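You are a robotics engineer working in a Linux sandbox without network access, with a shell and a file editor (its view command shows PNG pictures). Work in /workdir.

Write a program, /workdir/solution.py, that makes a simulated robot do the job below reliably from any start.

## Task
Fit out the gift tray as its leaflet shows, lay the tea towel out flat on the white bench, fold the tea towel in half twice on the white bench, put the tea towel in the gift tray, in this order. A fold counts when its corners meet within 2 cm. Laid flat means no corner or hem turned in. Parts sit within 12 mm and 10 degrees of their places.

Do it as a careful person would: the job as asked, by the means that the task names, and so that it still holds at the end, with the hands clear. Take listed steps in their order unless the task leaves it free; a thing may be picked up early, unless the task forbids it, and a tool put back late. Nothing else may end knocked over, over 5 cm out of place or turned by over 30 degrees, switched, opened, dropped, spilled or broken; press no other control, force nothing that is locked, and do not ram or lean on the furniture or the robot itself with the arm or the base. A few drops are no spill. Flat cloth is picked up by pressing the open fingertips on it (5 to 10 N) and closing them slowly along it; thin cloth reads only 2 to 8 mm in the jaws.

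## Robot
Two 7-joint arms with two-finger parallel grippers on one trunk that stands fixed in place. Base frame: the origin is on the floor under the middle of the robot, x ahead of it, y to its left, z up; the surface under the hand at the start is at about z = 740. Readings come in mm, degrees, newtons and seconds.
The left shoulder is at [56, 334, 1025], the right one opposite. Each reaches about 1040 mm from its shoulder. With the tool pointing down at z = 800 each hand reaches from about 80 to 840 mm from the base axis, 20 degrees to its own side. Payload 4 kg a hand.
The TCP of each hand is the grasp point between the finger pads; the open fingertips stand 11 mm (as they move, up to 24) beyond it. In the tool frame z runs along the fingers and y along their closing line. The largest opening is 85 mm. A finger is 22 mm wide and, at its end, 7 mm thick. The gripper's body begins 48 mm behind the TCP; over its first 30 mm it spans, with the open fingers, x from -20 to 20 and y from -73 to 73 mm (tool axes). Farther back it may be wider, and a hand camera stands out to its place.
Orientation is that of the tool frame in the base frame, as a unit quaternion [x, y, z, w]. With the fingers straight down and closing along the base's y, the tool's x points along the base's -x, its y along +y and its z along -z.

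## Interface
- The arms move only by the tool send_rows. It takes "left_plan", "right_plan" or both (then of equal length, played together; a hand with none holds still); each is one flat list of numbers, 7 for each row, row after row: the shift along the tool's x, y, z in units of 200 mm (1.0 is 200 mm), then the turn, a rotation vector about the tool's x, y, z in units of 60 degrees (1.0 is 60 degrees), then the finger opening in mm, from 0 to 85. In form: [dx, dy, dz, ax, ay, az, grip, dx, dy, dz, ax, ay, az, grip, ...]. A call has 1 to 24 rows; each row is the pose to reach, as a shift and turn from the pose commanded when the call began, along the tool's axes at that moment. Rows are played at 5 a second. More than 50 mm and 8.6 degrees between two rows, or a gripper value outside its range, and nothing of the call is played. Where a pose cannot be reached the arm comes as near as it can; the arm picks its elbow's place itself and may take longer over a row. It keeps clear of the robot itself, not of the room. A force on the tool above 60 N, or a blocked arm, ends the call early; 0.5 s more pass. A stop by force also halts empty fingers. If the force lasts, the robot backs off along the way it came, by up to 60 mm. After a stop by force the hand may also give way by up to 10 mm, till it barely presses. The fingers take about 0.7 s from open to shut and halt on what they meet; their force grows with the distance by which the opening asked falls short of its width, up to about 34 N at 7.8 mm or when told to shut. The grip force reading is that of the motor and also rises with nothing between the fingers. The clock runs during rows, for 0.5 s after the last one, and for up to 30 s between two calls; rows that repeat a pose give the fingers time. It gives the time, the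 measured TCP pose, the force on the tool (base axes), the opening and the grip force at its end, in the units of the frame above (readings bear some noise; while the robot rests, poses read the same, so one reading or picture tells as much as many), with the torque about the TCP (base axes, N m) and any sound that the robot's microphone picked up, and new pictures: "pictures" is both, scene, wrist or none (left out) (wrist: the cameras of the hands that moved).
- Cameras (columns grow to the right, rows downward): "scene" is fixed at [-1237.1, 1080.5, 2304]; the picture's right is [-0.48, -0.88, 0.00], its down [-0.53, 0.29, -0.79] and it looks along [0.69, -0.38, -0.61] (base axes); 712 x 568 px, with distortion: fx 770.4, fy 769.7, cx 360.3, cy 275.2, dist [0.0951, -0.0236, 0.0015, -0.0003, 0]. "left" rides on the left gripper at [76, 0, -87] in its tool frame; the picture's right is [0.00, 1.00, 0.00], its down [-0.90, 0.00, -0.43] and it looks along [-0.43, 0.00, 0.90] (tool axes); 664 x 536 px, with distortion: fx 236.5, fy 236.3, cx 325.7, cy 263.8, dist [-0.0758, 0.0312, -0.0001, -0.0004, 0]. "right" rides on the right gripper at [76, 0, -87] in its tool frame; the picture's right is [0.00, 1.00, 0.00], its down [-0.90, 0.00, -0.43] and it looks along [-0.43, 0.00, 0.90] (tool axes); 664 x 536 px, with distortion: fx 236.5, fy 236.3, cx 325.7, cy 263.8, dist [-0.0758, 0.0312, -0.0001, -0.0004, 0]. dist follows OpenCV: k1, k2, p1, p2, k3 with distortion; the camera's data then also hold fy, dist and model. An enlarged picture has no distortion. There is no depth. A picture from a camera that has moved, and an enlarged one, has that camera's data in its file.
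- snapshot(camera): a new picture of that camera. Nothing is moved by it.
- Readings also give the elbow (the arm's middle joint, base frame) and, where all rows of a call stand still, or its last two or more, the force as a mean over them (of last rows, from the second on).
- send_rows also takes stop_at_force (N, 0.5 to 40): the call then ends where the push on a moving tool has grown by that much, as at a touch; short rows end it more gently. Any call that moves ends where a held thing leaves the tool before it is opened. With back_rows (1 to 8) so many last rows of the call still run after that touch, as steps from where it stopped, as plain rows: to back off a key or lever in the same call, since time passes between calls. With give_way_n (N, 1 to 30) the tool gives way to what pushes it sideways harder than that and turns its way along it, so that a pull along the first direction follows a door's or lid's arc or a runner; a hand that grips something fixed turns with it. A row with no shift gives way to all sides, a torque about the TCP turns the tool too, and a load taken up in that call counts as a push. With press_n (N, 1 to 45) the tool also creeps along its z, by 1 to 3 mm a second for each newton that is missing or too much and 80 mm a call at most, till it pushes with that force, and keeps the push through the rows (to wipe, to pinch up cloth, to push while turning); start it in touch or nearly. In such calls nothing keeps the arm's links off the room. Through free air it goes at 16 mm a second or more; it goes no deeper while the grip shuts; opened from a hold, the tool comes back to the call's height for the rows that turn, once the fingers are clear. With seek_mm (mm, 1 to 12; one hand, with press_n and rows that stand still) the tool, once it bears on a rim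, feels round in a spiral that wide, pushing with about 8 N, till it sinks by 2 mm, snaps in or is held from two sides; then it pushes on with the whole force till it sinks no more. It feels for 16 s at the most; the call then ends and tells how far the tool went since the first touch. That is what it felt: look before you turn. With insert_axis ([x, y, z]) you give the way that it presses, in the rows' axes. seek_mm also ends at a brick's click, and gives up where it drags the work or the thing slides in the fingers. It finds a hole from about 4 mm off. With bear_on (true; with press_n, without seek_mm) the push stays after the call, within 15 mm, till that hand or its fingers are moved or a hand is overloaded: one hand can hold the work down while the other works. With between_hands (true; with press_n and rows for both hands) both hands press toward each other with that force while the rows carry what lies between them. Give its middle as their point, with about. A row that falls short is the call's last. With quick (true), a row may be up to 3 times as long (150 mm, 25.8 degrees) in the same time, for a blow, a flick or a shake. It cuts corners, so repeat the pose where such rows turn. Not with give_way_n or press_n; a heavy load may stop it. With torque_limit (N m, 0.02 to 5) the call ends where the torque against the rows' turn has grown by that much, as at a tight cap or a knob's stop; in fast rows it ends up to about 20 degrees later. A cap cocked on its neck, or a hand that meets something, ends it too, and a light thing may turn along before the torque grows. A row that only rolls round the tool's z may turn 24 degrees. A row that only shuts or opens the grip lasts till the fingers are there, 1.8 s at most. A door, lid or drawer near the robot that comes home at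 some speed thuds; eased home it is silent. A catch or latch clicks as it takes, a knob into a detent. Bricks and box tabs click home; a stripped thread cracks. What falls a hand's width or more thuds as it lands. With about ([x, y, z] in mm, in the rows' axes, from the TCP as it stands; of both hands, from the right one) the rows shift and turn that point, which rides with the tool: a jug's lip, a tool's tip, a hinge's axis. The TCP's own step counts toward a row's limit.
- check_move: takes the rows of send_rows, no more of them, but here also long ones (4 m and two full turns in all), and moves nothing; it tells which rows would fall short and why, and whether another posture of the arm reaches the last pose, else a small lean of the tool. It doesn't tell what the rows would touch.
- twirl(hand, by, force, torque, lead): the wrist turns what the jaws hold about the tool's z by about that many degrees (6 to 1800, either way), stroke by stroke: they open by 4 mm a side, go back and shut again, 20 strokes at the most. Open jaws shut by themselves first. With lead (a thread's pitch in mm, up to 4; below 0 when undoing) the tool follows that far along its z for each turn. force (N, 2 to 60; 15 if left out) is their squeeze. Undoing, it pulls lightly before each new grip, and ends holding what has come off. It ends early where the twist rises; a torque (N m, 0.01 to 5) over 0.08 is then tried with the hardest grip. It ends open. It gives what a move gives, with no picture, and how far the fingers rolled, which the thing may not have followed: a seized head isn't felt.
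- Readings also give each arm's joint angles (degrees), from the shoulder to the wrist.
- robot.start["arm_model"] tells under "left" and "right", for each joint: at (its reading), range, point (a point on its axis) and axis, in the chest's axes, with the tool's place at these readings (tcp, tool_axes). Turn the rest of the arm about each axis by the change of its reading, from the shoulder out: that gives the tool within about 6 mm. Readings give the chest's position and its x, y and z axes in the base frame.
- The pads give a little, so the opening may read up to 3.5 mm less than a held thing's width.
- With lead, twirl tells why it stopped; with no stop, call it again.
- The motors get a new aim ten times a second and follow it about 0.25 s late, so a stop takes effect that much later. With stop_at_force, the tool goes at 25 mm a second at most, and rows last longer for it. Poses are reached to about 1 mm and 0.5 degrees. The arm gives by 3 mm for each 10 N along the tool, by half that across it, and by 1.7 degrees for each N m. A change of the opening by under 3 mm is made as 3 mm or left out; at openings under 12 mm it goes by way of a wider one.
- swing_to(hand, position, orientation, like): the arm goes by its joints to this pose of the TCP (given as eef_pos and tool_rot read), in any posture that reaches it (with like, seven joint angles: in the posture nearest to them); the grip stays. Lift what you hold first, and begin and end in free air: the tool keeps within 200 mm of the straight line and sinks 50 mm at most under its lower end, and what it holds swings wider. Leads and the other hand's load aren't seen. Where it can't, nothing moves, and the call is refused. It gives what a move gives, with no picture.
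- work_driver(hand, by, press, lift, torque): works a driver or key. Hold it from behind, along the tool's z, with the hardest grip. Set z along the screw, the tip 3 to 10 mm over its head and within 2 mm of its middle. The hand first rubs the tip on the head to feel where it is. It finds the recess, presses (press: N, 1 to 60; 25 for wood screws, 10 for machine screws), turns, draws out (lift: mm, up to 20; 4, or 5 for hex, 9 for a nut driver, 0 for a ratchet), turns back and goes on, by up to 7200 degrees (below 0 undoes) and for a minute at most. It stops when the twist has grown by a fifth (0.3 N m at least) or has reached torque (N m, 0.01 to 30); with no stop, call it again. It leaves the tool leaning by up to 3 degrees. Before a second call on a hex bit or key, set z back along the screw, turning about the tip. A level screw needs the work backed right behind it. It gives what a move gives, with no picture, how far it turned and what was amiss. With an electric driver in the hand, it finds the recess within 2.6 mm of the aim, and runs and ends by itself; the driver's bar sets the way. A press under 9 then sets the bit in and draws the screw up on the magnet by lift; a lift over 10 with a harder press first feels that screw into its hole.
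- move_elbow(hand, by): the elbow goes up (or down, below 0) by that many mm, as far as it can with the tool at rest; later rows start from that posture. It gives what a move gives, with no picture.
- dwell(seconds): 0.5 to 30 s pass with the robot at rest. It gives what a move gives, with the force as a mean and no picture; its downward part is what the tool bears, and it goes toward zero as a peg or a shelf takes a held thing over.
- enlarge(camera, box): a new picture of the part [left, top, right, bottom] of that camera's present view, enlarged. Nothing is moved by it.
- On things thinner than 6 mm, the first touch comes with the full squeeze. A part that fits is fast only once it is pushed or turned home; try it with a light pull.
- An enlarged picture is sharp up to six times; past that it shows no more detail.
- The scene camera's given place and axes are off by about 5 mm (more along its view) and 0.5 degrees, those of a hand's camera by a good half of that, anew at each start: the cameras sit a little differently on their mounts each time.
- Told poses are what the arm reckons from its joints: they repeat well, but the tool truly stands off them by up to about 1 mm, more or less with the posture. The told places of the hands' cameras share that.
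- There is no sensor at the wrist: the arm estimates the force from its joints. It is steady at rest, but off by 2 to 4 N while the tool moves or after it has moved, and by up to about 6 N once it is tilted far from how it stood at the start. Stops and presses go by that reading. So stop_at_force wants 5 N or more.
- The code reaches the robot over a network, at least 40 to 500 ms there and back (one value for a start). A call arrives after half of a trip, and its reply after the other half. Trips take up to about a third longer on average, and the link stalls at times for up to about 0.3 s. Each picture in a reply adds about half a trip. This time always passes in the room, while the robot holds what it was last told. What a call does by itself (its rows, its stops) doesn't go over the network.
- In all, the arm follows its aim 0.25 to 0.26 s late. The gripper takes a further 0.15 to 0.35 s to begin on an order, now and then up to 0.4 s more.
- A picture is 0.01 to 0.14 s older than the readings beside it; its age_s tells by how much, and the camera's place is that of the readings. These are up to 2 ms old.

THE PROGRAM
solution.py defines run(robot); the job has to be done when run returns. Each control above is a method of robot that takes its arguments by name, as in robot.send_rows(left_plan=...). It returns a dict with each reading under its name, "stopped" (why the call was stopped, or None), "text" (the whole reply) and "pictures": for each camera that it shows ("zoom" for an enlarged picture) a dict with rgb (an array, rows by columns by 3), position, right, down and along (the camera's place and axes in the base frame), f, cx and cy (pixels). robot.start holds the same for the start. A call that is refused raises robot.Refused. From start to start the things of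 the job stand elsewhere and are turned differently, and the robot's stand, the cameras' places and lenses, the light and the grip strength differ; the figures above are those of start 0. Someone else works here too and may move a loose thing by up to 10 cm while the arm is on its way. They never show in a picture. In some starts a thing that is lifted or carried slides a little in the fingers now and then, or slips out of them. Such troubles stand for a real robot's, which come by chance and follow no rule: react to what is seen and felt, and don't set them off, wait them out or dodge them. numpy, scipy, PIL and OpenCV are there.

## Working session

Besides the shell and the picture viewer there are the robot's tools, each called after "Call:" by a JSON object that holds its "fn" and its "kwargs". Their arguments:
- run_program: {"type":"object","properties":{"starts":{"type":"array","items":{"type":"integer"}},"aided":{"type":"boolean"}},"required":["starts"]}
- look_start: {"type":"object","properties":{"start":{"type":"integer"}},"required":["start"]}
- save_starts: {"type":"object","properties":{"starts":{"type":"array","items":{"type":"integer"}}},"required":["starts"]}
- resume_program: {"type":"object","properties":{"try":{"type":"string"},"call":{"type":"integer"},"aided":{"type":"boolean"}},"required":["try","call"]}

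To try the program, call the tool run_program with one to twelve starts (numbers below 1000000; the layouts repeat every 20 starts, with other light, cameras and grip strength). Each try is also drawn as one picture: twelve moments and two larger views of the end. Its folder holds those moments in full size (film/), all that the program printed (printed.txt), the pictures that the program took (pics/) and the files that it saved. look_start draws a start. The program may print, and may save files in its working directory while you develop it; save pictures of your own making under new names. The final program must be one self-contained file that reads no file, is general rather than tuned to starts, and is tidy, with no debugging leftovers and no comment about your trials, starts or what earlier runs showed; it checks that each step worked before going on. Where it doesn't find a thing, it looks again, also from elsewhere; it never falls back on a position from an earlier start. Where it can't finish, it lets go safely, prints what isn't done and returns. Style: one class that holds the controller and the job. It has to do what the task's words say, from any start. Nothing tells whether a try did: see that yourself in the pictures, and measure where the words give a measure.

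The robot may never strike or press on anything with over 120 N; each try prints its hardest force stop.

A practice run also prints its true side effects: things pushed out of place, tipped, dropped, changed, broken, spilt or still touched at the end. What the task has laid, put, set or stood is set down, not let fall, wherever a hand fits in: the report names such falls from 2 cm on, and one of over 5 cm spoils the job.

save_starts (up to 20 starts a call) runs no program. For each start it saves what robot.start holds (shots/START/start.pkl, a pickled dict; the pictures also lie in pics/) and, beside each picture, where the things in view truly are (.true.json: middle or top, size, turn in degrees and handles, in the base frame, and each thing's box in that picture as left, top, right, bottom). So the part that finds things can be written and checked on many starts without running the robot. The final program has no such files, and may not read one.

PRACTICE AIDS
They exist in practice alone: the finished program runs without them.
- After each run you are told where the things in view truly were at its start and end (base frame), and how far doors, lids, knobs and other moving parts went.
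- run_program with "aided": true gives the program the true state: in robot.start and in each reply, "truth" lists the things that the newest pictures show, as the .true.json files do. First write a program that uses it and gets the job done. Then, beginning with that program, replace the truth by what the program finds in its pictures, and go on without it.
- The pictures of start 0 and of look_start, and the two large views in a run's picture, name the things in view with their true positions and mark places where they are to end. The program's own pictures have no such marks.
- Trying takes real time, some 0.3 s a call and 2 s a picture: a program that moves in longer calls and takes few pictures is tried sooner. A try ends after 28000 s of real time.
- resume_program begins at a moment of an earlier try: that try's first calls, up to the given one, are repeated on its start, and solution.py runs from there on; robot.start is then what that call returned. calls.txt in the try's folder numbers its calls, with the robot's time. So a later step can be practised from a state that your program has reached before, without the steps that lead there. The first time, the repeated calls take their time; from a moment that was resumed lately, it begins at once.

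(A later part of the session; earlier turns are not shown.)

```bash
cd /workdir/dev; cat p/3towel.py | head -520
```

```text
    # The towel's room on the bench

    def spot(self, x, y, height=0.0):
        """A place given from the bench's near edge and from the tray's side."""
        return vec(self.edge + x, self.side + y, BENCH + height)

    def over(self, hand):
        return self.tip(hand) - self.spot(0, 0)

    def depth(self, y):
        """How far it is from the near edge to the leaflet's foot."""
        return np.polyval(self.foot, np.clip(y, 20, 370))

    def measure_bench(self):
        """Finds the tray's side, the bench's near edge and the parts board."""
        self.view_tray()
        self.side = max(self.in_tray(x, TRAY / 2 + 3, 0)[1] for x in (-TRAY / 2, TRAY / 2))
        pic = self.view((self.tray[0], self.side + 300), 1200)
        places = raster((self.tray[0] - 150, self.side + 220), (170, 200), 1)
        lightness = np.median(np.nan_to_num(tints(pic, places, BENCH)[..., 2], nan=-2), axis=1)
        self.edge = places[np.argmax(lightness > np.percentile(lightness, 70) - 0.25), 0, 0]
        places = raster(self.spot(200, 450)[:2], (170, 200), 2)
        tint = tints(pic, places, BENCH + 6, 1)
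        board = ndimage.binary_opening((tint[..., 2] < -0.55) & (tint[..., 0] < 0) & (tint[..., 1] > 0.02), iterations=3)
        self.board = places[board][:, 1].min(initial=self.side + 650) - self.side
        self.foot = vec(0, 365)

    def measure_leaflet(self, pic, cloth):
        """Finds the line where the leaflet meets the bench, beside what the towel hides of it."""
        places = raster(self.spot(330, 190)[:2], (130, 200), 2)
        groove = ndimage.gaussian_filter1d(tints(pic, places, BENCH)[..., 2], 1.0, axis=0, order=2)
        hidden = cKDTree(cloth).query(places, distance_upper_bound=10)[0] < 10
        slants, lines = straight_edge(np.where(hidden, 0.1, np.nan_to_num(groove).clip(0, 0.012) / 0.012))
        best = np.argmax(lines.max(1))
        row = np.argmax(lines[best] > 0.7 * lines.max())
        if lines.max() > 0.35:
            self.foot = vec(slants[best], 200 + 2 * row - 190 * slants[best])

    def look(self, hand='left', leaflet=False):
        """Looks down on the bench for the towel: the places that it covers and its stripes."""
        if hand == 'left':
            self.park('right')
        for x, y, z in ((235, 225, 1180), (200, 150, 1200)):
            pic = self.view(self.spot(x, y - 70 * (hand == 'right'))[:2], z - 40 * (hand == 'right'), 180, BROAD, hand)
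            places = raster(self.spot(210, 300)[:2], (210, 297), 1.5)
            for again in (True, False)[not leaflet:]:
                cloth, stripes = towel_in(pic, places, places[..., 0] < self.edge + self.depth(places[..., 1] - self.side) + 4)
                if again and len(cloth):
                    self.measure_leaflet(pic, cloth)
            if len(cloth):
                return cloth, stripes
        raise Stuck("the tea towel isn't on the bench")

    def clear(self, at, axes, opening):
        """Whether the hand has its fingertips over the bench and keeps off the tray, the leaflet and the parts board."""
        x, y, z = (at + hull(opening) @ axes.T - self.spot(0, 0)).T
        tray = (y < 0) & (np.abs(x + self.edge - self.tray[0]) < TRAY / 2 + 12)
        tops = np.max([50 * tray, 2 * (x - self.depth(y)), 10 * (y > self.board - 2), 28 * (y > self.board + 25)], axis=0)
        return x[:4].min() > -6 and not np.any((tops > 0) & (z < tops))

    # Handling cloth

    def holding(self, hand):
        return self.grip[hand] == 0 and self.width(hand) > 0.8

    def hold(self, ways, roll=0.0, **options):
        """Takes the cloth through each hand's (x, y, height, yaw[, roll]) waypoints."""
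        arrived = self.move({hand: [reaching(hand, self.spot(*point[:3]), *point[3:]) for point in way]
                             for hand, way in ways.items()}, **options)
        if not arrived or not all(map(self.holding, ways)):
            raise Stuck("the tea towel was lost on the way")

    def touching(self, hand, place, yaws, opening=46):
        """Pose with both open fingertips just over place, leaning as little as arm and room allow; None if there is none."""
        for yaw in yaws:
            for lean in sorted(range(-34, 35, 2), key=abs):
                at, axes = pose(vec(place, BENCH + 2 + 11 * abs(heading(lean)[1])), yaw, lean)
                if strain(hand, at, axes, 704) < 2 and abs(twist(hand, at, axes)) < 135 and self.clear(at, axes, opening):
                    return at, axes, opening

    def at_corner(self, hand, corner, inset=36, opening=46):
        """Pose for pinching up a corner with the fingers closing along one of its hems, or None."""
        point, *hems = corner
        for closing, ridge in (hems, hems[::-1]):
            yaw = wrapped(ridge, 180 + bearing(point - SHOULDER[hand][:2]), 180)
            touch = self.touching(hand, point + inset * heading(closing) + STRIPE * heading(ridge), (yaw, yaw + 180), opening)
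            if touch:
                return touch

    def pinch(self, poses):
        """Pinches up the cloth under each hand's pose; tells whether all hands hold it."""
        if not all(poses.values()):
            raise Stuck("the tea towel lies out of reach")
        if self.move({hand: [(at + 75 * UP, axes, opening), (at - 6 * axes[:, 2], axes)] for hand, (at, axes, opening) in poses.items()}):
            self.play({hand: [self.shifted(hand, 0, poses[hand][2] * share) for share in (1, 1, 1, 1, 0.75, 0.5, 0.25, 0, 0)]
                       for hand in poses}, press_n=7)
        self.yaw.update({hand: bearing(self.axes[hand][:, 1]) - 90 for hand in poses})
        return all(map(self.holding, poses))

    def pinch_corners(self, corners):
        for inset, opening in ((36, 46), (44, 58)):
            if self.pinch({hand: self.at_corner(hand, corner, inset, opening) for hand, corner in corners.items()}):
                return
            corners = {hand: corner for hand, corner in corners.items() if not self.holding(hand)}
            self.release(*corners)
        raise Stuck("a corner of the tea towel wasn't pinched up")

    def pinch_any(self, cloth, corners):
        """Pinches up with the left hand the first of the corners that it can get at, or else any part of the towel."""
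        inner = cloth[np.argsort(np.linalg.norm(cloth - self.spot(165, MIDDLE)[:2], axis=1))[::300]]
        corners = corners + [(point - (STRIPE, 30), 90, 0) for point in inner]
        self.pinch_corners({'left': next((corner for corner in corners if self.at_corner('left', corner)), corners[0])})

    def release(self, *hands, opening=36):
        self.move({hand: [self.shifted(hand, 0, opening)] * 2 + [self.shifted(hand, 15 * UP), self.shifted(hand, 90 * UP)]
                   for hand in hands})

    def put_down(self):
        """Sets down on the bench whatever the hands still hold, and takes them away."""
        self.move({hand: [self.shifted(hand, UP * max(0, 120 - self.over(hand)[2]), self.grip[hand] and 36)] for hand in HANDS})
        hands = [hand for hand in HANDS if self.holding(hand)]
        if 'right' not in hands:
            self.park('right')
        if hands == ['right']:
            self.park('left')
        if hands:
            ys = {'left': 330, 'right': 100} if len(hands) > 1 else {'left': 260, 'right': 180}
            if len(hands) > 1:
                ys['left'] = min(330, 100 + np.linalg.norm(self.tip('left') - self.tip('right')))
            self.move({hand: [reaching(hand, self.spot(170, ys[hand], height), 180) for height in (380, 30)] for hand in hands})
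            self.release(*hands)

    def wipe(self, strokes):
        """Draws the cloth along under shut fingertips, for each hand (from, to)."""
        ways = {}
        for hand, (start, end) in strokes.items():
            at, axes = reaching(hand, vec(start, BENCH + 10), 180)
            ways[hand] = [(at + 55 * UP, axes, 0), (at, axes)]
        if self.move(ways):
            count = 2 + int(max(np.linalg.norm(end - start) for start, end in strokes.values()) / 12)
            self.play({hand: [self.shifted(hand, vec(share * (end - start), 0)) for share in vec(0, 0, 0, np.linspace(0, 1, count))]
                       for hand, (start, end) in strokes.items()}, press_n=6)
        self.move({hand: [self.shifted(hand, 80 * UP)] for hand in strokes})

    def stretch(self, most):
        """Draws the hands apart till the cloth between them is taut; tells how far apart they may be."""
        middle, line = (self.tip('left') + self.tip('right')) / 2, unit(self.tip('left') - self.tip('right'))
        pulls, span = [], self.apart()
        while True:
            pulls.append((vec(self.reply['right_wrist_force']) - self.reply['left_wrist_force']) @ line / 2)
            if pulls[-1] - min(pulls) > 2.7 or span > most or not all(map(self.holding, HANDS)):
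                self.pulls = np.array(pulls)
                return span - 7
            span += 8
            self.move({hand: [self.shifted(hand, middle + SIDE[hand] * span / 2 * line - self.tip(hand))] for hand in HANDS}, rest=1)

    def apart(self):
        return np.linalg.norm(self.tip('left') - self.tip('right'))

    def lift_pair(self, x, y, height, turn, span):
        """Lifts the cloth in both hands and brings the line between them to that middle, turn and length."""
        ways = {}
        line = bearing(self.tip('left') - self.tip('right')) - 90
        for hand in HANDS:
            ways[hand] = [(*self.over(hand)[:2], 70, self.yaw[hand])]
            self.yaw[hand] += turn - line
            ways[hand].append((*((x, y) + SIDE[hand] * span / 2 * heading(turn + 90)), height, self.yaw[hand]))
        self.hold(ways, rest=2)

    def draw_pair(self, way, y, turn, span):
        """Takes the middle of the line between the hands through (x, height) waypoints."""
        self.hold({hand: [(*((x, y) + SIDE[hand] * span / 2 * heading(turn + 90)), height, self.yaw[hand]) for x, height in way]
                   for hand in HANDS}, step=28)

    # Laying the towel out

    def trail(self):
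        """Lets the towel hang free from the left hand and draws it out along the bench."""
        (x, y, _), yaw, out = self.over('left'), self.yaw['left'], max(175, 420 - self.edge)
        self.hold({'left': [(x, y, 100, yaw), (out, 150, 380, yaw), (out, 10, 565, yaw)]}, rest=2)
        self.hold({'left': [(out, 40, 520, yaw), (out, 190, 425, yaw), (165, 550, 55, yaw), (165, 590, 35, yaw)]}, step=35)

    def lay_by_diagonal(self, cloth, stripes):
        """Works from a heap to the towel doubled along a diagonal, with the left hand still on one end of it."""
        corners = tips(cloth, stripes)
        for count in range(4):
            self.pinch_any(cloth, corners)
            self.trail()
            cloth, stripes = self.look('right', leaflet=True)
            corners = [outermost(cloth, stripes, 270)] + tips(cloth, stripes)
            if np.linalg.norm(corners[0][0] - self.tip('left')[:2]) > 430 - 15 * count and self.at_corner('right', corners[0]):
                break
            self.park('right')
            self.release('left')
        else:
            raise Stuck("no corner of the tea towel was found")
        self.pinch_corners({'right': corners[0]})
        self.lift_pair(20, 265, 290, 8, self.apart() - 5)
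        span, far = self.stretch(500), min(310, self.depth(25) - 25) - 33
        self.draw_pair([(20, 235), (70, 200), (far - 20, 45), (far, 28)], 30 + span / 2, 8, span)
        self.release('right')

    def take_top_hem(self):
        """If the uppermost long hem leads to the left hand, takes its other end with the right; else lets go."""
        cloth, stripes = self.look('right')
        if stripes and extent(stripes[0]) > 220:
            left, right = ends(stripes[0])
            corner = hem_corners(cloth, stripes[0])[0]['right']
            aside = (self.tip('left')[:2] - right) @ heading(bearing(left - right) + 90)
            if abs(aside) < 50 and left[1] > self.side + 380 and self.at_corner('right', corner):
                self.pinch_corners({'right': corner})
                return True
        self.release('left')
        return False

    def lay_by_hem(self, way):
        """Lets the towel hang from its held hem and lays it down, away from the robot (way 1) or toward it (-1)."""
        room = min(self.depth(0), self.depth(TOWEL[1]))
        middle = min(room - 6, 322) - TOWEL[0] / 2
        end = middle + way * (TOWEL[0] / 2 - STRIPE)
        start = min(end - way * 320, room - 3)
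        self.lift_pair(max(start, 90), MIDDLE, 345, 0, min(self.apart() - 5, 345))
        span = self.stretch(400)
        self.draw_pair([(start, 330), (start + way * 22, 297), (start + way * 70, 263), (end - way * 22, 42), (end, 14)], MIDDLE, 0, span)
        poses = {hand: self.touching(hand, self.tip(hand)[:2], [self.yaw[hand]], 40) for hand in HANDS}
        if self.variant and all(poses.values()) and self.move({hand: [(at - 4 * axes[:, 2], axes)] for hand, (at, axes, _) in poses.items()}):
            self.play({hand: [self.shifted(hand, vec(0, SIDE[hand] * opening / 7, 0), opening) for opening in (0, 0, 0, 20, 40, 40)]
                       for hand in HANDS}, press_n=4)
        self.release(*HANDS, opening=40)

    def spread(self):
        """Lays the towel out flat; gives the ends of its stripes."""
        best = np.inf
        for count in range(12):
            cloth, stripes = self.look(leaflet=not count)
            hems = sorted((stripe for stripe in stripes[:2] if extent(stripe) > 280), key=lambda stripe: flaw(cloth, stripe))
            if len(hems) == 2 and flaw(cloth, hems[1]) < 10 and self.lies_square(hems):
                return hems
            try:
                for hem in hems:
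                    corners, beyond = hem_corners(cloth, hem)
                    if flaw(cloth, hem) < max(25, best - 15) and all(self.at_corner(hand, corners[hand]) for hand in HANDS):
                        best = flaw(cloth, hem)
                        self.pinch_corners(corners)
                        self.lay_by_hem(-1 if beyond else 1)
                        break
                else:
                    best = np.inf
                    self.lay_by_diagonal(cloth, stripes)
                    if self.take_top_hem():
                        self.lay_by_hem(-1)
            except Stuck as trouble:
                self.note(trouble)
                self.put_down()
        raise Stuck("the tea towel isn't laid flat")

    def lies_square(self, hems):
        """Whether the two stripes lie as they do on a flat towel, along the bench."""
        (a, b), (c, d) = map(ends, hems)
        widths = np.linalg.norm([a - c, b - d], axis=1)
        skew = np.linalg.norm(a - d) - np.linalg.norm(b - c)
        return widths.min() > TOWEL[0] - 2 * STRIPE - 11 and abs(skew) < 16 and abs(bearing(a - b) - 90) < 10

    # Folding the towel and putting it away

    def folded(self, size):
        """Looks at the folded towel; gives the places that it covers."""
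        cloth, _ = self.look()
        excess = oblong(cloth)[1] - size
        if excess.max() > 13 or excess.min() < -20:
            raise Stuck("the tea towel's corners don't meet")
        return cloth

    def fold_once(self, hems):
        """Lifts the flat towel by the middles of its long hems and lays it down doubled."""
        points = np.array([ends(hem) for hem in sorted(hems, key=lambda hem: -hem[:, 0].mean())])
        middles, turn = points.mean(1), bearing((points[:, 0] - points[:, 1]).sum(0)) - 90
        x, y = middles[1] - SHOULDER['right'][:2]
        beyond = y - np.sqrt(695 ** 2 - x ** 2)
        if beyond > 0:
            starts = {hand: middle - SIDE[hand] * 20 * heading(turn) - (0, 90) for hand, middle in zip(HANDS, middles)}
            self.wipe({hand: (start, start - (0, beyond + 5)) for hand, start in starts.items()})
            hems = sorted(self.look()[1][:2], key=lambda hem: -hem[:, 0].mean())
            if len(hems) < 2 or min(map(extent, hems)) < 260:
                raise Stuck("the tea towel was rumpled")
            lefts = [ends(hem)[0] for hem in hems]
            ways = [unit(near(hem, left, 230).mean(0) - near(hem, left, 20).mean(0)) for hem, left in zip(hems, lefts)]
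            middles, turn = np.array(lefts) + np.array(ways) * (TOWEL[1] - 2) / 2, bearing(sum(ways)) + 90
        if not self.pinch({hand: self.touching(hand, middle, [180 + turn]) for hand, middle in zip(HANDS, middles)}):
            raise Stuck("the tea towel's hems weren't pinched up")
        middle, size = middles.mean(0), [np.linalg.norm(middles[0] - middles[1]) + 2 * STRIPE]
        x, y = middle - self.spot(0, 0)[:2]
        way = [(y, 60), (275, 245), (235, 200), (85, 60), (60, 12)]
        self.hold({hand: [(x - 12 + SIDE[hand] * (size[0] / 2 - 18), y, z, 180) for y, z in way] for hand in HANDS}, step=25)
        self.move({hand: [self.shifted(hand, 0, 18), self.shifted(hand, vec(0, -10, 15)), self.shifted(hand, vec(0, -12, 110))]
                   for hand in HANDS})
        return self.folded((TOWEL[0], TOWEL[1] / 2))

    def fold_again(self, cloth):
        """Lifts the doubled towel by its middle line and lays it down with the new fold toward the tray."""
        middle, _, turn, _ = oblong(cloth)
        if not self.pinch({hand: self.touching(hand, middle + SIDE[hand] * 82.5 * heading(turn + 90), [270 + turn]) for hand in HANDS}):
            raise Stuck("the doubled tea towel wasn't pinched up")
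        start, tray = vec(middle - self.spot(0, 0)[:2], turn), self.tray[0] - self.edge
        way = [(*(start + share * ((tray, 100, -90) - start)), 190, 0) for share in np.linspace(0, 1, 7)]
        way += [(tray, y, -90, z, 45) for y, z in ((380, 160), (380, 160), (260, 115), (180, 55), (130, 12))]
        self.hold({hand: [(*(vec(x, y) + SIDE[hand] * 84 * heading(turn + 90)), z, 270 + turn, roll) for x, y, turn, z, roll in way]
                   for hand in HANDS}, step=25, rest=1)
        self.back_out(20, 8, 30)
        return self.folded((TOWEL[1] / 2, TOWEL[0] / 2))

    def back_out(self, opening, rise, back):
        self.move({hand: [self.shifted(hand, rise * UP, opening), self.shifted(hand, rise * UP - back * self.axes[hand][:, 2]),
                          self.shifted(hand, 60 * UP - 60 * self.axes[hand][:, 2])] for hand in HANDS})

    def stow(self, cloth):
        """Scoops the folded towel up by its last fold and lays it in the tray's wide bay."""
        middle, size, turn, _ = oblong(cloth)
        folds = {hand: middle + SIDE[hand] * 82 * heading(turn) - size[1] / 2 * heading(turn + 90) for hand in HANDS}

        def scoop(*steps):
            return {hand: [scooping(hand, vec(folds[hand] + (0, y), BENCH + z), opening) for y, z, opening in steps] for hand in HANDS}
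        self.move(scoop((-12, 110, 46), (-12, 50, 46)), rest=1)
        self.move(scoop((-12, 1, 46)), step=15, rest=1)
        self.move(scoop((35, 0.5, 46)), step=10, rest=1)
        self.play(scoop(*[(35, 1, opening) for opening in (36, 26, 16, 0, 0)]))
        ways = {}
        for hand in HANDS:
            x, y = folds[hand] - self.spot(0, 0)[:2]
            ways[hand] = [(x, y + 60, 70, 180, 35), (x, y + 60, 205, 180, 10)]
            for y, z, roll in ((175, 205, 10), (90, 170, 10), (-10, 110, 15), (-60, 65, 20), (-98, 22, 20)):
                ways[hand].append((*(self.in_tray(SIDE[hand] * 83, y, BENCH + z) - self.spot(0, 0)), 180 + self.skew, roll))
        self.hold(ways, step=25, rest=1)
        self.back_out(18, 4, 25)
```

```bash
cd /workdir/dev; cat dbg.py f4.py mk.sh lk.py caps.py; nproc; free -g
```

```text
import pickle, time, sys
np.set_printoptions(precision=1, suppress=True, linewidth=200)
LOG = open('log.txt', 'w')
_print = print
def print(*a):
    _print(*a, file=LOG, flush=True)
SHORT = {'purple card divider': 'div', 'pink notelet box': 'pink', 'blue seal box': 'blue', 'yellow peg box': 'yellow', 'gift tray': 'tray', 'tea towel': 'towel', 'gift set leaflet': 'leaflet', 'gift parts board': 'board'}
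class Spy:
    def __init__(self, robot):
        self.r = robot; self.start = robot.start; self.Refused = robot.Refused; self.truth = {}; self.n = 0; self.tag = ''; self.calls = 0; self.job = None; self.t = 0
        self.take(robot.start)
    def take(self, r):
        self.t = r.get('t', self.t)
        for t in r.get('truth') or []:
            if 'centre' in t:
                o = self.truth.get(t['name'])
                if o and t['name'] != 'tea towel' and (np.linalg.norm(np.subtract(o['centre'], t['centre'])) > 2.5 or abs(o['tilt'] - t['tilt']) > 2):
                    print('      [%s %s y%d t%d]' % (SHORT.get(t['name']), np.array(t['centre'], int), t['yaw'], t['tilt']))
                self.truth[t['name']] = t
    def __getattr__(self, name):
        f = getattr(self.r, name)
        def call(**k):
            try: r = f(**k)
            except self.Refused as e:
                print('   refused', name, str(e)[:200]); raise
            self.take(r); self.calls += 1
            if time.time() - T0 > LIMIT: print("TIME UP"); raise SystemExit
            if r.get('stopped'): print('   #%d stopped:' % self.calls, r['stopped'][:110].split("; the comm")[0][8:])
            for cam, p in (r.get('pictures') or {}).items():
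                self.n += 1
                q = dict(p); q['rgb'] = cv2.imencode('.jpg', np.ascontiguousarray(p['rgb']), [cv2.IMWRITE_JPEG_QUALITY, 98, cv2.IMWRITE_JPEG_SAMPLING_FACTOR, cv2.IMWRITE_JPEG_SAMPLING_FACTOR_444])[1]
                keep = {a: b for a, b in vars(self.job).items() if a not in ('robot', 'reply')}
                pickle.dump(dict(pic=q, truth=dict(self.truth), tag=self.tag, args=k, job=keep, call=self.calls), open('cap%03d_%s.pkl' % (self.n, self.tag), 'wb'))
            return r
        return call
def brief(x):
    if isinstance(x, (tuple, list)): return '(' + ' '.join(brief(y) for y in x) + ')'
    if isinstance(x, dict): return '{..}' if 'rgb' in x or len(x) > 4 else '{' + ' '.join('%s:%s' % (k[0], brief(v)) for k, v in x.items()) + '}'
    if isinstance(x, np.ndarray): return str(x) if x.size < 5 else 'R(y%.1f t%.0f)' % (bearing(x[:, 0]), np.degrees(np.arccos(min(1, abs(x[2, 2]))))) if x.shape == (3, 3) else str(x.round().astype(int).tolist()) if x.size <= 12 else 'arr'
    if isinstance(x, (float, np.floating)): return '%.1f' % x
    return str(x)[:60]
class Dbg(GiftJob):
    def __init__(self, robot):
        super().__init__(Spy(robot)); self.robot.job = self
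    def true(self, name): return self.robot.truth.get(name)
    def picture(self, hand, box=None):
        f = sys._getframe(1)
        while f.f_code.co_name in ('view', '<listcomp>', 'traced', 'overviews'): f = f.f_back
        self.robot.tag = f.f_code.co_name.replace('_', '')
        return super().picture(hand, box)
    def scene(self, tag):
        self.robot.tag = tag; self.robot.snapshot(camera='scene')
    def show(self, tag, h):
        s = self.reply
        print('#%d' % self.robot.calls, tag, 't', s['t'], h[0], self.tip(h).round(1), 'F', s[h + '_wrist_force'], 'w', s[h + '_grip_width'], 'gf', s[h + '_grasp_force'])
    def play(self, paths, **o):
        ok = super().play(paths, **o)
        if not ok and not self.reply['stopped']:
            for h, p in paths.items(): print('   #%d short' % self.robot.calls, h, self.at[h].round(), 'for', p[-1][0].round(), np.round(self.reply[h + '_joint angles']))
        return ok
    def corners(self):
        t = self.true('tea towel')
        if not t: return
        c = np.array(t['own_corners'])
        print('     true', c.astype(int).tolist(), t['lies_open'], 'top', t['top_z'])
        return c
def trace(*names):
    for n in names:
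        def make(n):
            f = getattr(Dbg, n)
            def traced(self, *a, **k):
                r = f(self, *a, **k)
                print('#%d t%d' % (self.robot.calls, self.robot.t), n, brief(a)[:110], '->', brief(r)[:150], *(('tray', self.tray, brief(self.skew)) if n in ('rim_seen', 'survey') else ()))
                return r
            setattr(Dbg, n, traced)
        make(n)
T0, LIMIT = time.time(), 2400
T0, LIMIT = time.time(), 2700
trace('survey', 'take', 'divider_seated', 'fit_in_box', 'take_top_hem')
def pairs(c): return [int(np.linalg.norm(c[i] - c[j])) for i, j in ((0, 1), (3, 2), (0, 3), (1, 2), (0, 2), (1, 3))]
def ints(a): return str(np.array(a).astype(int).tolist()).replace(' ', '')
class T(Dbg):
    variant = 0
    def note(self, e): print('#%d !! %s' % (self.robot.calls, e))
    def tc(self): return np.array(self.true('tea towel')['own_corners']) - self.spot(0, 0)
    def look(self, hand='left', leaflet=False):
        foot = self.foot; cloth, stripes = super().look(hand, leaflet); m, s, a, g = oblong(cloth); t = self.true('tea towel'); c = self.tc()
        if np.abs(foot - self.foot).max() > 6: print('    foot', self.foot * (100, 1))
        if hand == 'right': print('#%d t%d lookR' % (self.robot.calls, self.robot.t), int(np.linalg.norm(cloth - self.tip('left')[:2], axis=1).max()))
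        else: print('#%d t%d look' % (self.robot.calls, self.robot.t), ints(s), 'a%.0f' % a, ['%d/%d' % (extent(p), flaw(cloth, p)) for p in stripes[:2] if extent(p) > 100],
              '|', t['lies_open'], ints(c), ints(pairs(c)) if t['lies_open'] < 0.8 else '')
        return cloth, stripes
    def pinch(self, poses):
        c = self.tc()[:, :2]; say = []
        for h, q in poses.items():
            if not q: say += [h[0], 'None']; continue
            p = (q[0] + TIP * q[1][:, 2] - self.spot(0, 0))[:2]; d = np.linalg.norm(c - p, axis=1)
            say += [h[0], ints(p), 'y%d l%d c%d:%d' % ((bearing(q[1][:, 1]) - 90) % 360, np.degrees(np.arccos(min(1, -q[1][2, 2]))), d.argmin(), d.min())]
        try: return super().pinch(poses)
        finally: print('#%d   pinch' % self.robot.calls, *say, 'w', [self.width(h) for h in poses])
    def stretch(self, b):
        a = self.apart(); r = super().stretch(b); print('      stretch %d -> %d' % (a, r), *(() if b > 450 else ('LAY x%d' % self.over('left')[0],))); return r
    def towel(self):
        self.measure_bench(); print('bench', self.edge, self.side, self.board, 'variant', self.variant)
        for _ in range(4):
            hems = self.spread(); print('FLAT')
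            try:
                cloth = self.fold_once(hems); print('FOLD1')
                cloth = self.fold_again(cloth); print('FOLD2')
                self.stow(cloth); self.park('right'); self.view_tray(); print('STOWED', pairs(self.tc()), ints(self.tc() + self.spot(0, 0) - vec(self.tray, 744)))
                return
            except Stuck as e:
                self.note(e); self.put_down()
def run(robot):
    j = T(robot)
    j.variant = int(robot.start['left_joint angles'][0] * 10 + robot.start['right_joint angles'][1] * 10) % 2
    try:
        j.survey()
        j.fit_in_divider()
        for c in BOXES: j.fit_in_box(c)
    except Stuck as e: print('STUCK', e)
    tr = j.true('gift tray')
    print('END t', j.robot.t, tr['yaw'], *[(SHORT[n], ints(np.array(j.true(n)['centre']) - tr['centre']), j.true(n)['tilt']) for n in list(SHORT)[:4]])
    try: j.towel()
    except Stuck as e: print('STUCK', e)
    except SystemExit: pass
#!/bin/bash
cd /workdir/dev; cat p/[0-8]*.py dbg.py "$@" > ../solution.py; python3 -c "compile(open('../solution.py').read(),'s','exec')"
import sys
from caps import *
ims=[];lab=[]
D=sum([caps(p+'/cap*look*') for p in sys.argv[1].split(',')],[])
if len(sys.argv)>2: D=eval('D'+sys.argv[2]) if sys.argv[2][0]=='[' else [d for d in D if d['call'] in eval(sys.argv[2])]
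cols=int(sys.argv[3]) if len(sys.argv)>3 else 5
for d in D:
    q=pic_of(d); j=d['job']; P=raster((j["edge"]+210,j["side"]+300),(210,298),1.5)
    cl,st=towel_in(q,P,P[...,0]<j["edge"]+np.polyval(j["foot"] if j["foot"][1]!=290 else (0,400),np.clip(P[...,1]-j["side"],20,370))+4); im=ortho(q,P,743).copy()
    def px(p): return tuple(int(v) for v in np.round((p-P[0,0])/1.5)[::-1])
    if len(cl):
        m=np.zeros(P.shape[:2],bool); m[tuple(np.round((cl-P[0,0])/1.5).astype(int).T)]=1; im[m&~ndimage.binary_erosion(m)]=(255,0,0)
    for c in d['truth']['tea towel']['own_corners']: cv2.circle(im,px(vec(c[:2])),4,(0,120,255),1)
    fc=tips(cl,st) if len(cl) else []; fc=[c for c in fc if c[0][0]<j['edge']+370]
    for i,c in enumerate(fc[:4]):
        cv2.line(im,px(c[0]),px(c[0]+36*heading(c[1])),(0,200,0) if i==0 else (255,160,0),2); cv2.line(im,px(c[0]),px(c[0]+18*heading(c[2])),(0,200,0) if i==0 else (255,160,0),2)
    ims.append(im[::-1,::-1]); lab.append(name(d)[3:].split('/')[0]+' #%d '%d['call']+' '.join('%d'%flaw(cl,p) for p in st[:2] if extent(p)>380))
sheet(ims[:30],cols,1600//cols,labels=lab)
import pickle, glob, cv2, numpy as np
def cap(f):
    d = pickle.load(open(f, 'rb')); p = d['pic']
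    p['rgb'] = cv2.imdecode(p['rgb'], cv2.IMREAD_COLOR)
    d['file'] = f
    return d
def caps(pattern): return [cap(f) for f in sorted(glob.glob('/workdir/runs/' + pattern))]
def sheet(ims, cols, w, out='/workdir/v/m.png', labels=None):
    h = int(max(w * im.shape[0] / im.shape[1] for im in ims)); tiles = []
    for i, im in enumerate(ims):
        if im.dtype != np.uint8: im = np.clip(im, 0, 255).astype(np.uint8)
        if im.ndim == 2: im = np.dstack([im] * 3)
        t = np.zeros((h, w, 3), np.uint8); r = cv2.resize(im[..., ::-1], (w, int(w * im.shape[0] / im.shape[1])), interpolation=cv2.INTER_AREA); t[:r.shape[0]] = r
        if labels: cv2.putText(t, str(labels[i]), (3, 13), 0, 0.45, (0, 0, 255), 1)
        tiles.append(t)
    while len(tiles) % cols: tiles.append(tiles[0] * 0)
    cv2.imwrite(out, np.vstack([np.hstack(tiles[i:i + cols]) for i in range(0, len(tiles), cols)]))
def name(d): return d['file'].split('/')[-2].replace('_start', 's') + '/' + d['file'].split('/')[-1][3:-4]
exec(open('/workdir/dev/p/0head.py').read())
np.set_printoptions(precision=1,suppress=True,linewidth=250)
def pic_of(d):
    h=d['args']['camera']
    q=corrected(d['pic'],d['job']['fix'][h])
    return dict(q,white=d['job']['white'][h] if h in d['job']['white'] else bench_colour(q))
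def ortho(q,P,z):
    uv=project(q,lift(P,z)).astype(np.float32); return cv2.remap(q['rgb'],uv[...,0],uv[...,1],1)
2
               total        used        free      shared  buff/cache   available
Mem:               3           0           3           0           0           3
Swap:              0           0           0
```

Call:
{"fn": "run_program", "kwargs": {"starts": [0,1,2,3,6,7,8,9,10,13,14,17], "aided": true}}

```text
start 0: the program ran to its end; ended at 950 s after 315 calls; force stops 0; side effects: none; picture: runs/046_start0/film.png
truly, at the start (base frame, mm): purple card divider middle [435.0, 565.0, 767.0], turned -90.0 degrees; pink notelet box middle [294.0, 671.0, 767.0], turned 38.0 degrees; blue seal box middle [546.0, 678.0, 767.0], turned -105.0 degrees; yellow peg box middle [435.0, 655.0, 767.0], turned 71.0 degrees; tea towel middle [421.0, 298.0, 757.0], its own corners [[379.0, 374.0, 741.0], [311.0, 245.0, 741.0], [547.0, 250.0, 741.0], [455.0, 422.0, 741.0]], 27% lying open; white bench top [630.0, 230.0, 740.0], turned -90.0 degrees; gift tray top [430.0, -112.0, 744.0], turned -90.0 degrees; gift tray middle [430.0, -80.0, 755.0], turned -90.0 degrees; gift set leaflet middle [752.0, 215.0, 873.0], turned -77.0 degrees; gift parts board middle [435.0, 610.0, 748.0], turned -90.0 degrees
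truly, at the end (base frame, mm): purple card divider middle [430.0, -10.0, 765.0], turned -90.0 degrees; pink notelet box middle [506.0, 25.0, 765.0], turned 91.0 degrees; blue seal box middle [413.0, 26.0, 765.0], turned -89.0 degrees; yellow peg box middle [338.0, 24.0, 765.0], turned 90.0 degrees; tea towel middle [403.0, 286.0, 744.0], its own corners [[565.0, 83.0, 741.0], [527.0, 476.0, 741.0], [279.0, 500.0, 747.0], [267.0, 84.0, 741.0]], 88% lying open; white bench top [630.0, 230.0, 740.0], turned -90.0 degrees; gift tray top [431.0, -111.0, 744.0], turned -90.0 degrees; gift parts board middle [435.0, 610.0, 748.0], turned -90.0 degrees; gift set leaflet middle [752.0, 215.0, 873.0], turned -77.0 degrees; gift tray middle [430.0, -80.0, 755.0], turned -90.0 degrees

start 1: the program ran to its end; ended at 1047 s after 335 calls; force stops 0; side effects: gt towel is still touched; picture: runs/046_start1/film.png
truly, at the start (base frame, mm): purple card divider middle [385.0, 515.0, 767.0], turned -90.0 degrees; pink notelet box middle [223.0, 636.0, 766.0], turned 0.0 degrees; blue seal box middle [555.0, 630.0, 766.0], turned -89.0 degrees; yellow peg box middle [328.0, 617.0, 767.0], turned 101.0 degrees; tea towel middle [463.0, 239.0, 758.0], its own corners [[431.0, 316.0, 741.0], [356.0, 193.0, 741.0], [577.0, 201.0, 764.0], [492.0, 347.0, 741.0]], 26% lying open; white bench top [580.0, 180.0, 740.0], turned -90.0 degrees; gift tray top [380.0, -162.0, 744.0], turned -90.0 degrees; gift set leaflet middle [674.0, 243.0, 873.0], turned -102.0 degrees; gift tray middle [380.0, -130.0, 755.0], turned -90.0 degrees; gift parts board middle [385.0, 560.0, 748.0], turned -90.0 degrees
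truly, at the end (base frame, mm): purple card divider middle [381.0, -60.0, 765.0], turned -90.0 degrees; pink notelet box middle [457.0, -26.0, 765.0], turned 90.0 degrees; blue seal box middle [364.0, -26.0, 765.0], turned -90.0 degrees; yellow peg box middle [289.0, -27.0, 765.0], turned 90.0 degrees; tea towel middle [325.0, 253.0, 743.0], its own corners [[181.0, 359.0, 749.0], [213.0, 44.0, 741.0], [499.0, 93.0, 743.0], [432.0, 447.0, 741.0]], 83% lying open; white bench top [580.0, 180.0, 740.0], turned -90.0 degrees; gift tray top [382.0, -162.0, 744.0], turned -90.0 degrees; gift parts board middle [397.0, 559.0, 748.0], turned -89.0 degrees; gift tray middle [382.0, -130.0, 755.0], turned -90.0 degrees; gift set leaflet middle [674.0, 243.0, 873.0], turned -102.0 degrees

start 2: the program ran to its end; ended at 1036 s after 369 calls; force stops 0; side effects: none; picture: runs/046_start2/film.png
truly, at the start (base frame, mm): purple card divider middle [387.0, 601.0, 767.0], turned -92.0 degrees; pink notelet box middle [252.0, 705.0, 767.0], turned -6.0 degrees; blue seal box middle [545.0, 705.0, 767.0], turned 108.0 degrees; yellow peg box middle [338.0, 694.0, 767.0], turned -23.0 degrees; tea towel middle [399.0, 358.0, 757.0], its own corners [[361.0, 432.0, 741.0], [284.0, 304.0, 741.0], [514.0, 323.0, 741.0], [405.0, 467.0, 741.0]], 27% lying open; white bench top [580.0, 280.0, 740.0], turned -90.0 degrees; gift tray top [380.0, -62.0, 744.0], turned -90.0 degrees; gift tray middle [380.0, -30.0, 755.0], turned -90.0 degrees; gift parts board middle [389.0, 646.0, 748.0], turned -92.0 degrees
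truly, at the end (base frame, mm): purple card divider middle [380.0, 39.0, 765.0], turned -90.0 degrees; pink notelet box middle [456.0, 75.0, 765.0], turned -91.0 degrees; blue seal box middle [362.0, 74.0, 765.0], turned 90.0 degrees; yellow peg box middle [289.0, 74.0, 765.0], turned -90.0 degrees; tea towel middle [363.0, 372.0, 745.0], its own corners [[468.0, 166.0, 741.0], [458.0, 483.0, 741.0], [291.0, 545.0, 742.0], [241.0, 189.0, 741.0]], 81% lying open; white bench top [580.0, 280.0, 740.0], turned -90.0 degrees; gift tray top [380.0, -63.0, 744.0], turned -90.0 degrees; gift set leaflet middle [657.0, 279.0, 873.0], turned -89.0 degrees; gift parts board middle [389.0, 646.0, 748.0], turned -92.0 degrees; gift tray middle [380.0, -31.0, 755.0], turned -90.0 degrees

start 3: the program ran to its end; ended at 1119 s after 382 calls; force stops 1, the hardest at 60 N; side effects: gt towel is still touched; picture: runs/046_start3/film.png
truly, at the start (base frame, mm): purple card divider middle [390.0, 653.0, 767.0], turned -90.0 degrees; pink notelet box middle [252.0, 717.0, 767.0], turned -72.0 degrees; blue seal box middle [549.0, 777.0, 766.0], turned 9.0 degrees; yellow peg box middle [455.0, 711.0, 767.0], turned -50.0 degrees; tea towel middle [476.0, 426.0, 760.0], its own corners [[461.0, 511.0, 741.0], [356.0, 417.0, 741.0], [591.0, 390.0, 754.0], [513.0, 546.0, 756.0]], 27% lying open; white bench top [580.0, 330.0, 740.0], turned -90.0 degrees; gift tray top [380.0, -12.0, 744.0], turned -90.0 degrees; gift tray middle [380.0, 20.0, 755.0], turned -90.0 degrees; gift set leaflet middle [683.0, 383.0, 873.0], turned -98.0 degrees; gift parts board middle [390.0, 698.0, 748.0], turned -90.0 degrees
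truly, at the end (base frame, mm): purple card divider middle [381.0, 91.0, 765.0], turned -90.0 degrees; pink notelet box middle [459.0, 125.0, 765.0], turned -90.0 degrees; blue seal box middle [365.0, 124.0, 765.0], turned 90.0 degrees; yellow peg box middle [293.0, 125.0, 765.0], turned -90.0 degrees; tea towel middle [368.0, 590.0, 753.0], its own corners [[451.0, 423.0, 762.0], [371.0, 588.0, 760.0], [355.0, 697.0, 778.0], [441.0, 445.0, 741.0]], 32% lying open; white bench top [580.0, 330.0, 740.0], turned -90.0 degrees; gift tray top [382.0, -12.0, 744.0], turned -90.0 degrees; gift parts board middle [390.0, 698.0, 748.0], turned -90.0 degrees; gift set leaflet middle [683.0, 383.0, 873.0], turned -98.0 degrees; gift tray middle [382.0, 20.0, 755.0], turned -90.0 degrees

start 6: the program ran to its end; ended at 978 s after 332 calls; force stops 0; side effects: gt towel is still touched; picture: runs/046_start6/film.png
truly, at the start (base frame, mm): purple card divider middle [385.0, 515.0, 767.0], turned -90.0 degrees; pink notelet box middle [256.0, 636.0, 766.0], turned 66.0 degrees; blue seal box middle [500.0, 592.0, 767.0], turned -90.0 degrees; yellow peg box middle [397.0, 592.0, 767.0], turned -90.0 degrees; tea towel middle [479.0, 261.0, 760.0], its own corners [[459.0, 340.0, 741.0], [364.0, 233.0, 741.0], [579.0, 192.0, 757.0], [516.0, 361.0, 741.0]], 24% lying open; white bench top [580.0, 180.0, 740.0], turned -90.0 degrees; gift tray top [380.0, -162.0, 744.0], turned -90.0 degrees; gift tray middle [380.0, -130.0, 755.0], turned -90.0 degrees; gift set leaflet middle [681.0, 163.0, 873.0], turned -74.0 degrees; gift parts board middle [385.0, 560.0, 748.0], turned -90.0 degrees
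truly, at the end (base frame, mm): purple card divider middle [385.0, -58.0, 765.0], turned -91.0 degrees; pink notelet box middle [461.0, -24.0, 765.0], turned 89.0 degrees; blue seal box middle [368.0, -23.0, 765.0], turned -91.0 degrees; yellow peg box middle [294.0, -22.0, 765.0], turned -91.0 degrees; tea towel middle [177.0, 277.0, 977.0], its own corners [[185.0, 478.0, 1015.0], [150.0, 218.0, 836.0], [249.0, 41.0, 1013.0], [157.0, 344.0, 841.0]], 18% lying open; white bench top [580.0, 180.0, 740.0], turned -90.0 degrees; gift tray top [383.0, -161.0, 744.0], turned -91.0 degrees; gift parts board middle [385.0, 560.0, 748.0], turned -90.0 degrees; gift tray middle [384.0, -129.0, 755.0], turned -91.0 degrees

start 7: the program ran to its end; ended at 1089 s after 331 calls; force stops 0; side effects: gt towel is still touched; picture: runs/046_start7/film.png
truly, at the start (base frame, mm): purple card divider middle [385.0, 515.0, 767.0], turned -90.0 degrees; pink notelet box middle [257.0, 634.0, 767.0], turned 38.0 degrees; blue seal box middle [543.0, 641.0, 766.0], turned 116.0 degrees; yellow peg box middle [397.0, 592.0, 767.0], turned -90.0 degrees; tea towel middle [511.0, 217.0, 761.0], its own corners [[491.0, 306.0, 741.0], [403.0, 190.0, 741.0], [574.0, 176.0, 791.0], [546.0, 328.0, 743.0]], 22% lying open; gift tray top [380.0, -162.0, 744.0], turned -90.0 degrees; gift tray middle [380.0, -130.0, 755.0], turned -90.0 degrees; gift set leaflet middle [665.0, 109.0, 873.0], turned -90.0 degrees; gift parts board middle [385.0, 560.0, 748.0], turned -90.0 degrees
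truly, at the end (base frame, mm): purple card divider middle [381.0, -61.0, 765.0], turned -90.0 degrees; pink notelet box middle [459.0, -28.0, 765.0], turned 90.0 degrees; blue seal box middle [366.0, -28.0, 765.0], turned 90.0 degrees; yellow peg box middle [292.0, -28.0, 765.0], turned -90.0 degrees; tea towel middle [379.0, 423.0, 753.0], its own corners [[455.0, 247.0, 742.0], [336.0, 434.0, 747.0], [394.0, 597.0, 758.0], [435.0, 292.0, 755.0]], 38% lying open; white bench top [580.0, 180.0, 740.0], turned -90.0 degrees; gift tray top [382.0, -163.0, 744.0], turned -90.0 degrees; gift set leaflet middle [675.0, 108.0, 873.0], turned -91.0 degrees; gift parts board middle [385.0, 560.0, 748.0], turned -90.0 degrees; gift tray middle [382.0, -132.0, 755.0], turned -90.0 degrees

start 8: the program ran to its end; ended at 1038 s after 367 calls; force stops 0; side effects: gt towel is still touched; picture: runs/046_start8/film.png
truly, at the start (base frame, mm): purple card divider middle [433.0, 514.0, 767.0], turned -84.0 degrees; pink notelet box middle [326.0, 581.0, 767.0], turned -84.0 degrees; blue seal box middle [523.0, 626.0, 767.0], turned 170.0 degrees; yellow peg box middle [437.0, 592.0, 767.0], turned -84.0 degrees; tea towel middle [479.0, 272.0, 762.0], its own corners [[464.0, 355.0, 741.0], [371.0, 254.0, 741.0], [587.0, 214.0, 750.0], [538.0, 391.0, 741.0]], 29% lying open; white bench top [630.0, 180.0, 740.0], turned -90.0 degrees; gift tray top [430.0, -162.0, 744.0], turned -90.0 degrees; gift set leaflet middle [681.0, 237.0, 873.0], turned -87.0 degrees; gift tray middle [430.0, -130.0, 755.0], turned -90.0 degrees; gift parts board middle [428.0, 559.0, 748.0], turned -84.0 degrees
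truly, at the end (base frame, mm): purple card divider middle [431.0, -60.0, 765.0], turned -90.0 degrees; pink notelet box middle [507.0, -25.0, 765.0], turned -89.0 degrees; blue seal box middle [414.0, -25.0, 765.0], turned 90.0 degrees; yellow peg box middle [339.0, -24.0, 765.0], turned -89.0 degrees; tea towel middle [419.0, 181.0, 755.0], its own corners [[371.0, 183.0, 790.0], [473.0, 218.0, 741.0], [256.0, 107.0, 741.0], [435.0, 176.0, 750.0]], 21% lying open; white bench top [630.0, 180.0, 740.0], turned -90.0 degrees; gift tray top [430.0, -162.0, 744.0], turned -90.0 degrees; gift set leaflet middle [706.0, 233.0, 873.0], turned -93.0 degrees; gift tray middle [430.0, -130.0, 755.0], turned -90.0 degrees; gift parts board middle [428.0, 559.0, 748.0], turned -84.0 degrees

start 9: the program ran to its end; ended at 1080 s after 369 calls; force stops 0; side effects: gt towel is still touched; picture: runs/046_start9/film.png
truly, at the start (base frame, mm): purple card divider middle [387.0, 651.0, 767.0], turned -92.0 degrees; pink notelet box middle [267.0, 740.0, 767.0], turned 8.0 degrees; blue seal box middle [505.0, 750.0, 767.0], turned -120.0 degrees; yellow peg box middle [366.0, 705.0, 767.0], turned -166.0 degrees; tea towel middle [412.0, 384.0, 754.0], its own corners [[371.0, 464.0, 741.0], [300.0, 344.0, 741.0], [546.0, 329.0, 741.0], [460.0, 511.0, 745.0]], 31% lying open; white bench top [580.0, 330.0, 740.0], turned -90.0 degrees; gift tray top [380.0, -12.0, 744.0], turned -90.0 degrees; gift tray middle [380.0, 20.0, 755.0], turned -90.0 degrees; gift set leaflet middle [658.0, 377.0, 873.0], turned -98.0 degrees; gift parts board middle [388.0, 696.0, 748.0], turned -92.0 degrees
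truly, at the end (base frame, mm): purple card divider middle [379.0, 90.0, 765.0], turned -90.0 degrees; pink notelet box middle [457.0, 125.0, 765.0], turned 89.0 degrees; blue seal box middle [364.0, 125.0, 765.0], turned -91.0 degrees; yellow peg box middle [291.0, 125.0, 765.0], turned -91.0 degrees; tea towel middle [357.0, 636.0, 758.0], its own corners [[355.0, 741.0, 776.0], [414.0, 472.0, 768.0], [348.0, 569.0, 741.0], [338.0, 735.0, 770.0]], 28% lying open; white bench top [580.0, 330.0, 740.0], turned -90.0 degrees; gift tray top [379.0, -12.0, 744.0], turned -90.0 degrees; gift parts board middle [388.0, 696.0, 748.0], turned -92.0 degrees

start 10: the program ran to its end; ended at 1147 s after 446 calls; force stops 0; side effects: gt towel is still touched; picture: runs/046_start10/film.png
truly, at the start (base frame, mm): purple card divider middle [410.0, 594.0, 767.0], turned -82.0 degrees; pink notelet box middle [257.0, 692.0, 767.0], turned -99.0 degrees; blue seal box middle [546.0, 733.0, 767.0], turned 144.0 degrees; yellow peg box middle [441.0, 702.0, 767.0], turned 73.0 degrees; tea towel middle [506.0, 337.0, 764.0], its own corners [[480.0, 414.0, 741.0], [396.0, 298.0, 741.0], [609.0, 277.0, 808.0], [537.0, 457.0, 754.0]], 23% lying open; white bench top [580.0, 280.0, 740.0], turned -90.0 degrees; gift tray top [380.0, -62.0, 744.0], turned -90.0 degrees; gift tray middle [380.0, -30.0, 755.0], turned -90.0 degrees; gift parts board middle [403.0, 638.0, 748.0], turned -82.0 degrees; gift set leaflet middle [669.0, 287.0, 873.0], turned -78.0 degrees
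truly, at the end (base frame, mm): purple card divider middle [380.0, 41.0, 765.0], turned -90.0 degrees; pink notelet box middle [457.0, 75.0, 765.0], turned -91.0 degrees; blue seal box middle [363.0, 72.0, 765.0], turned 89.0 degrees; yellow peg box middle [286.0, -12.0, 780.0], turned 2.0 degrees; tea towel middle [433.0, 413.0, 751.0], its own corners [[329.0, 430.0, 741.0], [506.0, 175.0, 741.0], [314.0, 338.0, 742.0], [421.0, 587.0, 769.0]], 43% lying open; white bench top [580.0, 280.0, 740.0], turned -90.0 degrees; gift tray top [380.0, -61.0, 744.0], turned -90.0 degrees; gift parts board middle [403.0, 638.0, 748.0], turned -82.0 degrees; gift set leaflet middle [676.0, 289.0, 873.0], turned -78.0 degrees; gift tray middle [380.0, -29.0, 755.0], turned -90.0 degrees

start 13: the program ran to its end; ended at 1030 s after 348 calls; force stops 0; side effects: gt towel is still touched; picture: runs/046_start13/film.png
truly, at the start (base frame, mm): purple card divider middle [431.0, 511.0, 767.0], turned -95.0 degrees; pink notelet box middle [330.0, 603.0, 767.0], turned 56.0 degrees; blue seal box middle [547.0, 563.0, 767.0], turned -74.0 degrees; yellow peg box middle [449.0, 586.0, 767.0], turned -95.0 degrees; tea towel middle [495.0, 286.0, 757.0], its own corners [[460.0, 358.0, 741.0], [380.0, 245.0, 741.0], [616.0, 236.0, 741.0], [542.0, 409.0, 742.0]], 30% lying open; white bench top [630.0, 180.0, 740.0], turned -90.0 degrees; gift tray top [430.0, -162.0, 744.0], turned -90.0 degrees; gift tray middle [430.0, -130.0, 755.0], turned -90.0 degrees; gift set leaflet middle [750.0, 177.0, 873.0], turned -82.0 degrees; gift parts board middle [435.0, 555.0, 748.0], turned -95.0 degrees
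truly, at the end (base frame, mm): purple card divider middle [431.0, -59.0, 765.0], turned -90.0 degrees; pink notelet box middle [506.0, -25.0, 765.0], turned 90.0 degrees; blue seal box middle [413.0, -24.0, 765.0], turned -90.0 degrees; yellow peg box middle [339.0, -25.0, 765.0], turned -89.0 degrees; tea towel middle [411.0, 410.0, 757.0], its own corners [[470.0, 258.0, 758.0], [408.0, 483.0, 749.0], [375.0, 568.0, 759.0], [429.0, 273.0, 760.0]], 29% lying open; white bench top [630.0, 180.0, 740.0], turned -90.0 degrees; gift tray top [431.0, -162.0, 744.0], turned -90.0 degrees; gift parts board middle [435.0, 555.0, 748.0], turned -95.0 degrees; order board middle [580.0, 610.0, 493.0], turned -90.0 degrees; gift set leaflet middle [750.0, 177.0, 873.0], turned -82.0 degrees; gift tray middle [431.0, -130.0, 755.0], turned -90.0 degrees

start 14: the program ran to its end; ended at 1151 s after 403 calls; force stops 0; side effects: gt towel is still touched; picture: runs/046_start14/film.png
truly, at the start (base frame, mm): purple card divider middle [395.0, 527.0, 767.0], turned -89.0 degrees; pink notelet box middle [271.0, 624.0, 767.0], turned -123.0 degrees; blue seal box middle [509.0, 607.0, 767.0], turned -89.0 degrees; yellow peg box middle [419.0, 606.0, 767.0], turned -112.0 degrees; tea towel middle [472.0, 266.0, 755.0], its own corners [[438.0, 342.0, 741.0], [365.0, 222.0, 741.0], [595.0, 228.0, 752.0], [508.0, 380.0, 741.0]], 30% lying open; white bench top [580.0, 180.0, 740.0], turned -90.0 degrees; gift tray top [380.0, -162.0, 744.0], turned -90.0 degrees; gift tray middle [380.0, -130.0, 755.0], turned -90.0 degrees; gift set leaflet middle [685.0, 143.0, 873.0], turned -95.0 degrees; gift parts board middle [394.0, 572.0, 748.0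], turned -89.0 degrees
truly, at the end (base frame, mm): purple card divider middle [380.0, -60.0, 765.0], turned -90.0 degrees; pink notelet box middle [457.0, -26.0, 765.0], turned -91.0 degrees; blue seal box middle [364.0, -26.0, 765.0], turned -90.0 degrees; yellow peg box middle [289.0, -26.0, 765.0], turned -90.0 degrees; tea towel middle [350.0, 394.0, 754.0], its own corners [[373.0, 564.0, 775.0], [286.0, 242.0, 765.0], [383.0, 179.0, 761.0], [426.0, 404.0, 741.0]], 36% lying open; white bench top [580.0, 180.0, 740.0], turned -90.0 degrees; gift tray top [381.0, -162.0, 744.0], turned -90.0 degrees; gift parts board middle [394.0, 572.0, 748.0], turned -89.0 degrees; gift set leaflet middle [685.0, 143.0, 873.0], turned -95.0 degrees; gift tray middle [381.0, -131.0, 755.0], turned -90.0 degrees

start 17: the program ran to its end; ended at 1048 s after 374 calls; force stops 0; side effects: gt towel is still touched; picture: runs/046_start17/film.png
truly, at the start (base frame, mm): purple card divider middle [453.0, 518.0, 767.0], turned -89.0 degrees; pink notelet box middle [305.0, 628.0, 767.0], turned 0.0 degrees; blue seal box middle [602.0, 574.0, 767.0], turned -113.0 degrees; yellow peg box middle [472.0, 568.0, 767.0], turned 9.0 degrees; tea towel middle [457.0, 187.0, 758.0], its own corners [[418.0, 261.0, 741.0], [351.0, 130.0, 741.0], [570.0, 156.0, 742.0], [472.0, 316.0, 745.0]], 27% lying open; white bench top [630.0, 180.0, 740.0], turned -90.0 degrees; gift tray top [430.0, -162.0, 744.0], turned -90.0 degrees; gift tray middle [430.0, -130.0, 755.0], turned -90.0 degrees; gift set leaflet middle [746.0, 218.0, 873.0], turned -104.0 degrees; gift parts board middle [452.0, 563.0, 748.0], turned -89.0 degrees
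truly, at the end (base frame, mm): purple card divider middle [431.0, -60.0, 765.0], turned -90.0 degrees; pink notelet box middle [507.0, -25.0, 765.0], turned 91.0 degrees; blue seal box middle [414.0, -25.0, 765.0], turned -90.0 degrees; yellow peg box middle [339.0, -26.0, 765.0], turned 92.0 degrees; tea towel middle [394.0, 504.0, 758.0], its own corners [[383.0, 503.0, 763.0], [464.0, 396.0, 741.0], [454.0, 352.0, 741.0], [483.0, 594.0, 747.0]], 26% lying open; white bench top [630.0, 180.0, 740.0], turned -90.0 degrees; gift tray top [430.0, -162.0, 744.0], turned -90.0 degrees; gift parts board middle [452.0, 563.0, 748.0], turned -89.0 degrees; gift set leaflet middle [746.0, 218.0, 873.0], turned -104.0 degrees; gift tray middle [430.0, -130.0, 755.0], turned -90.0 degrees
```

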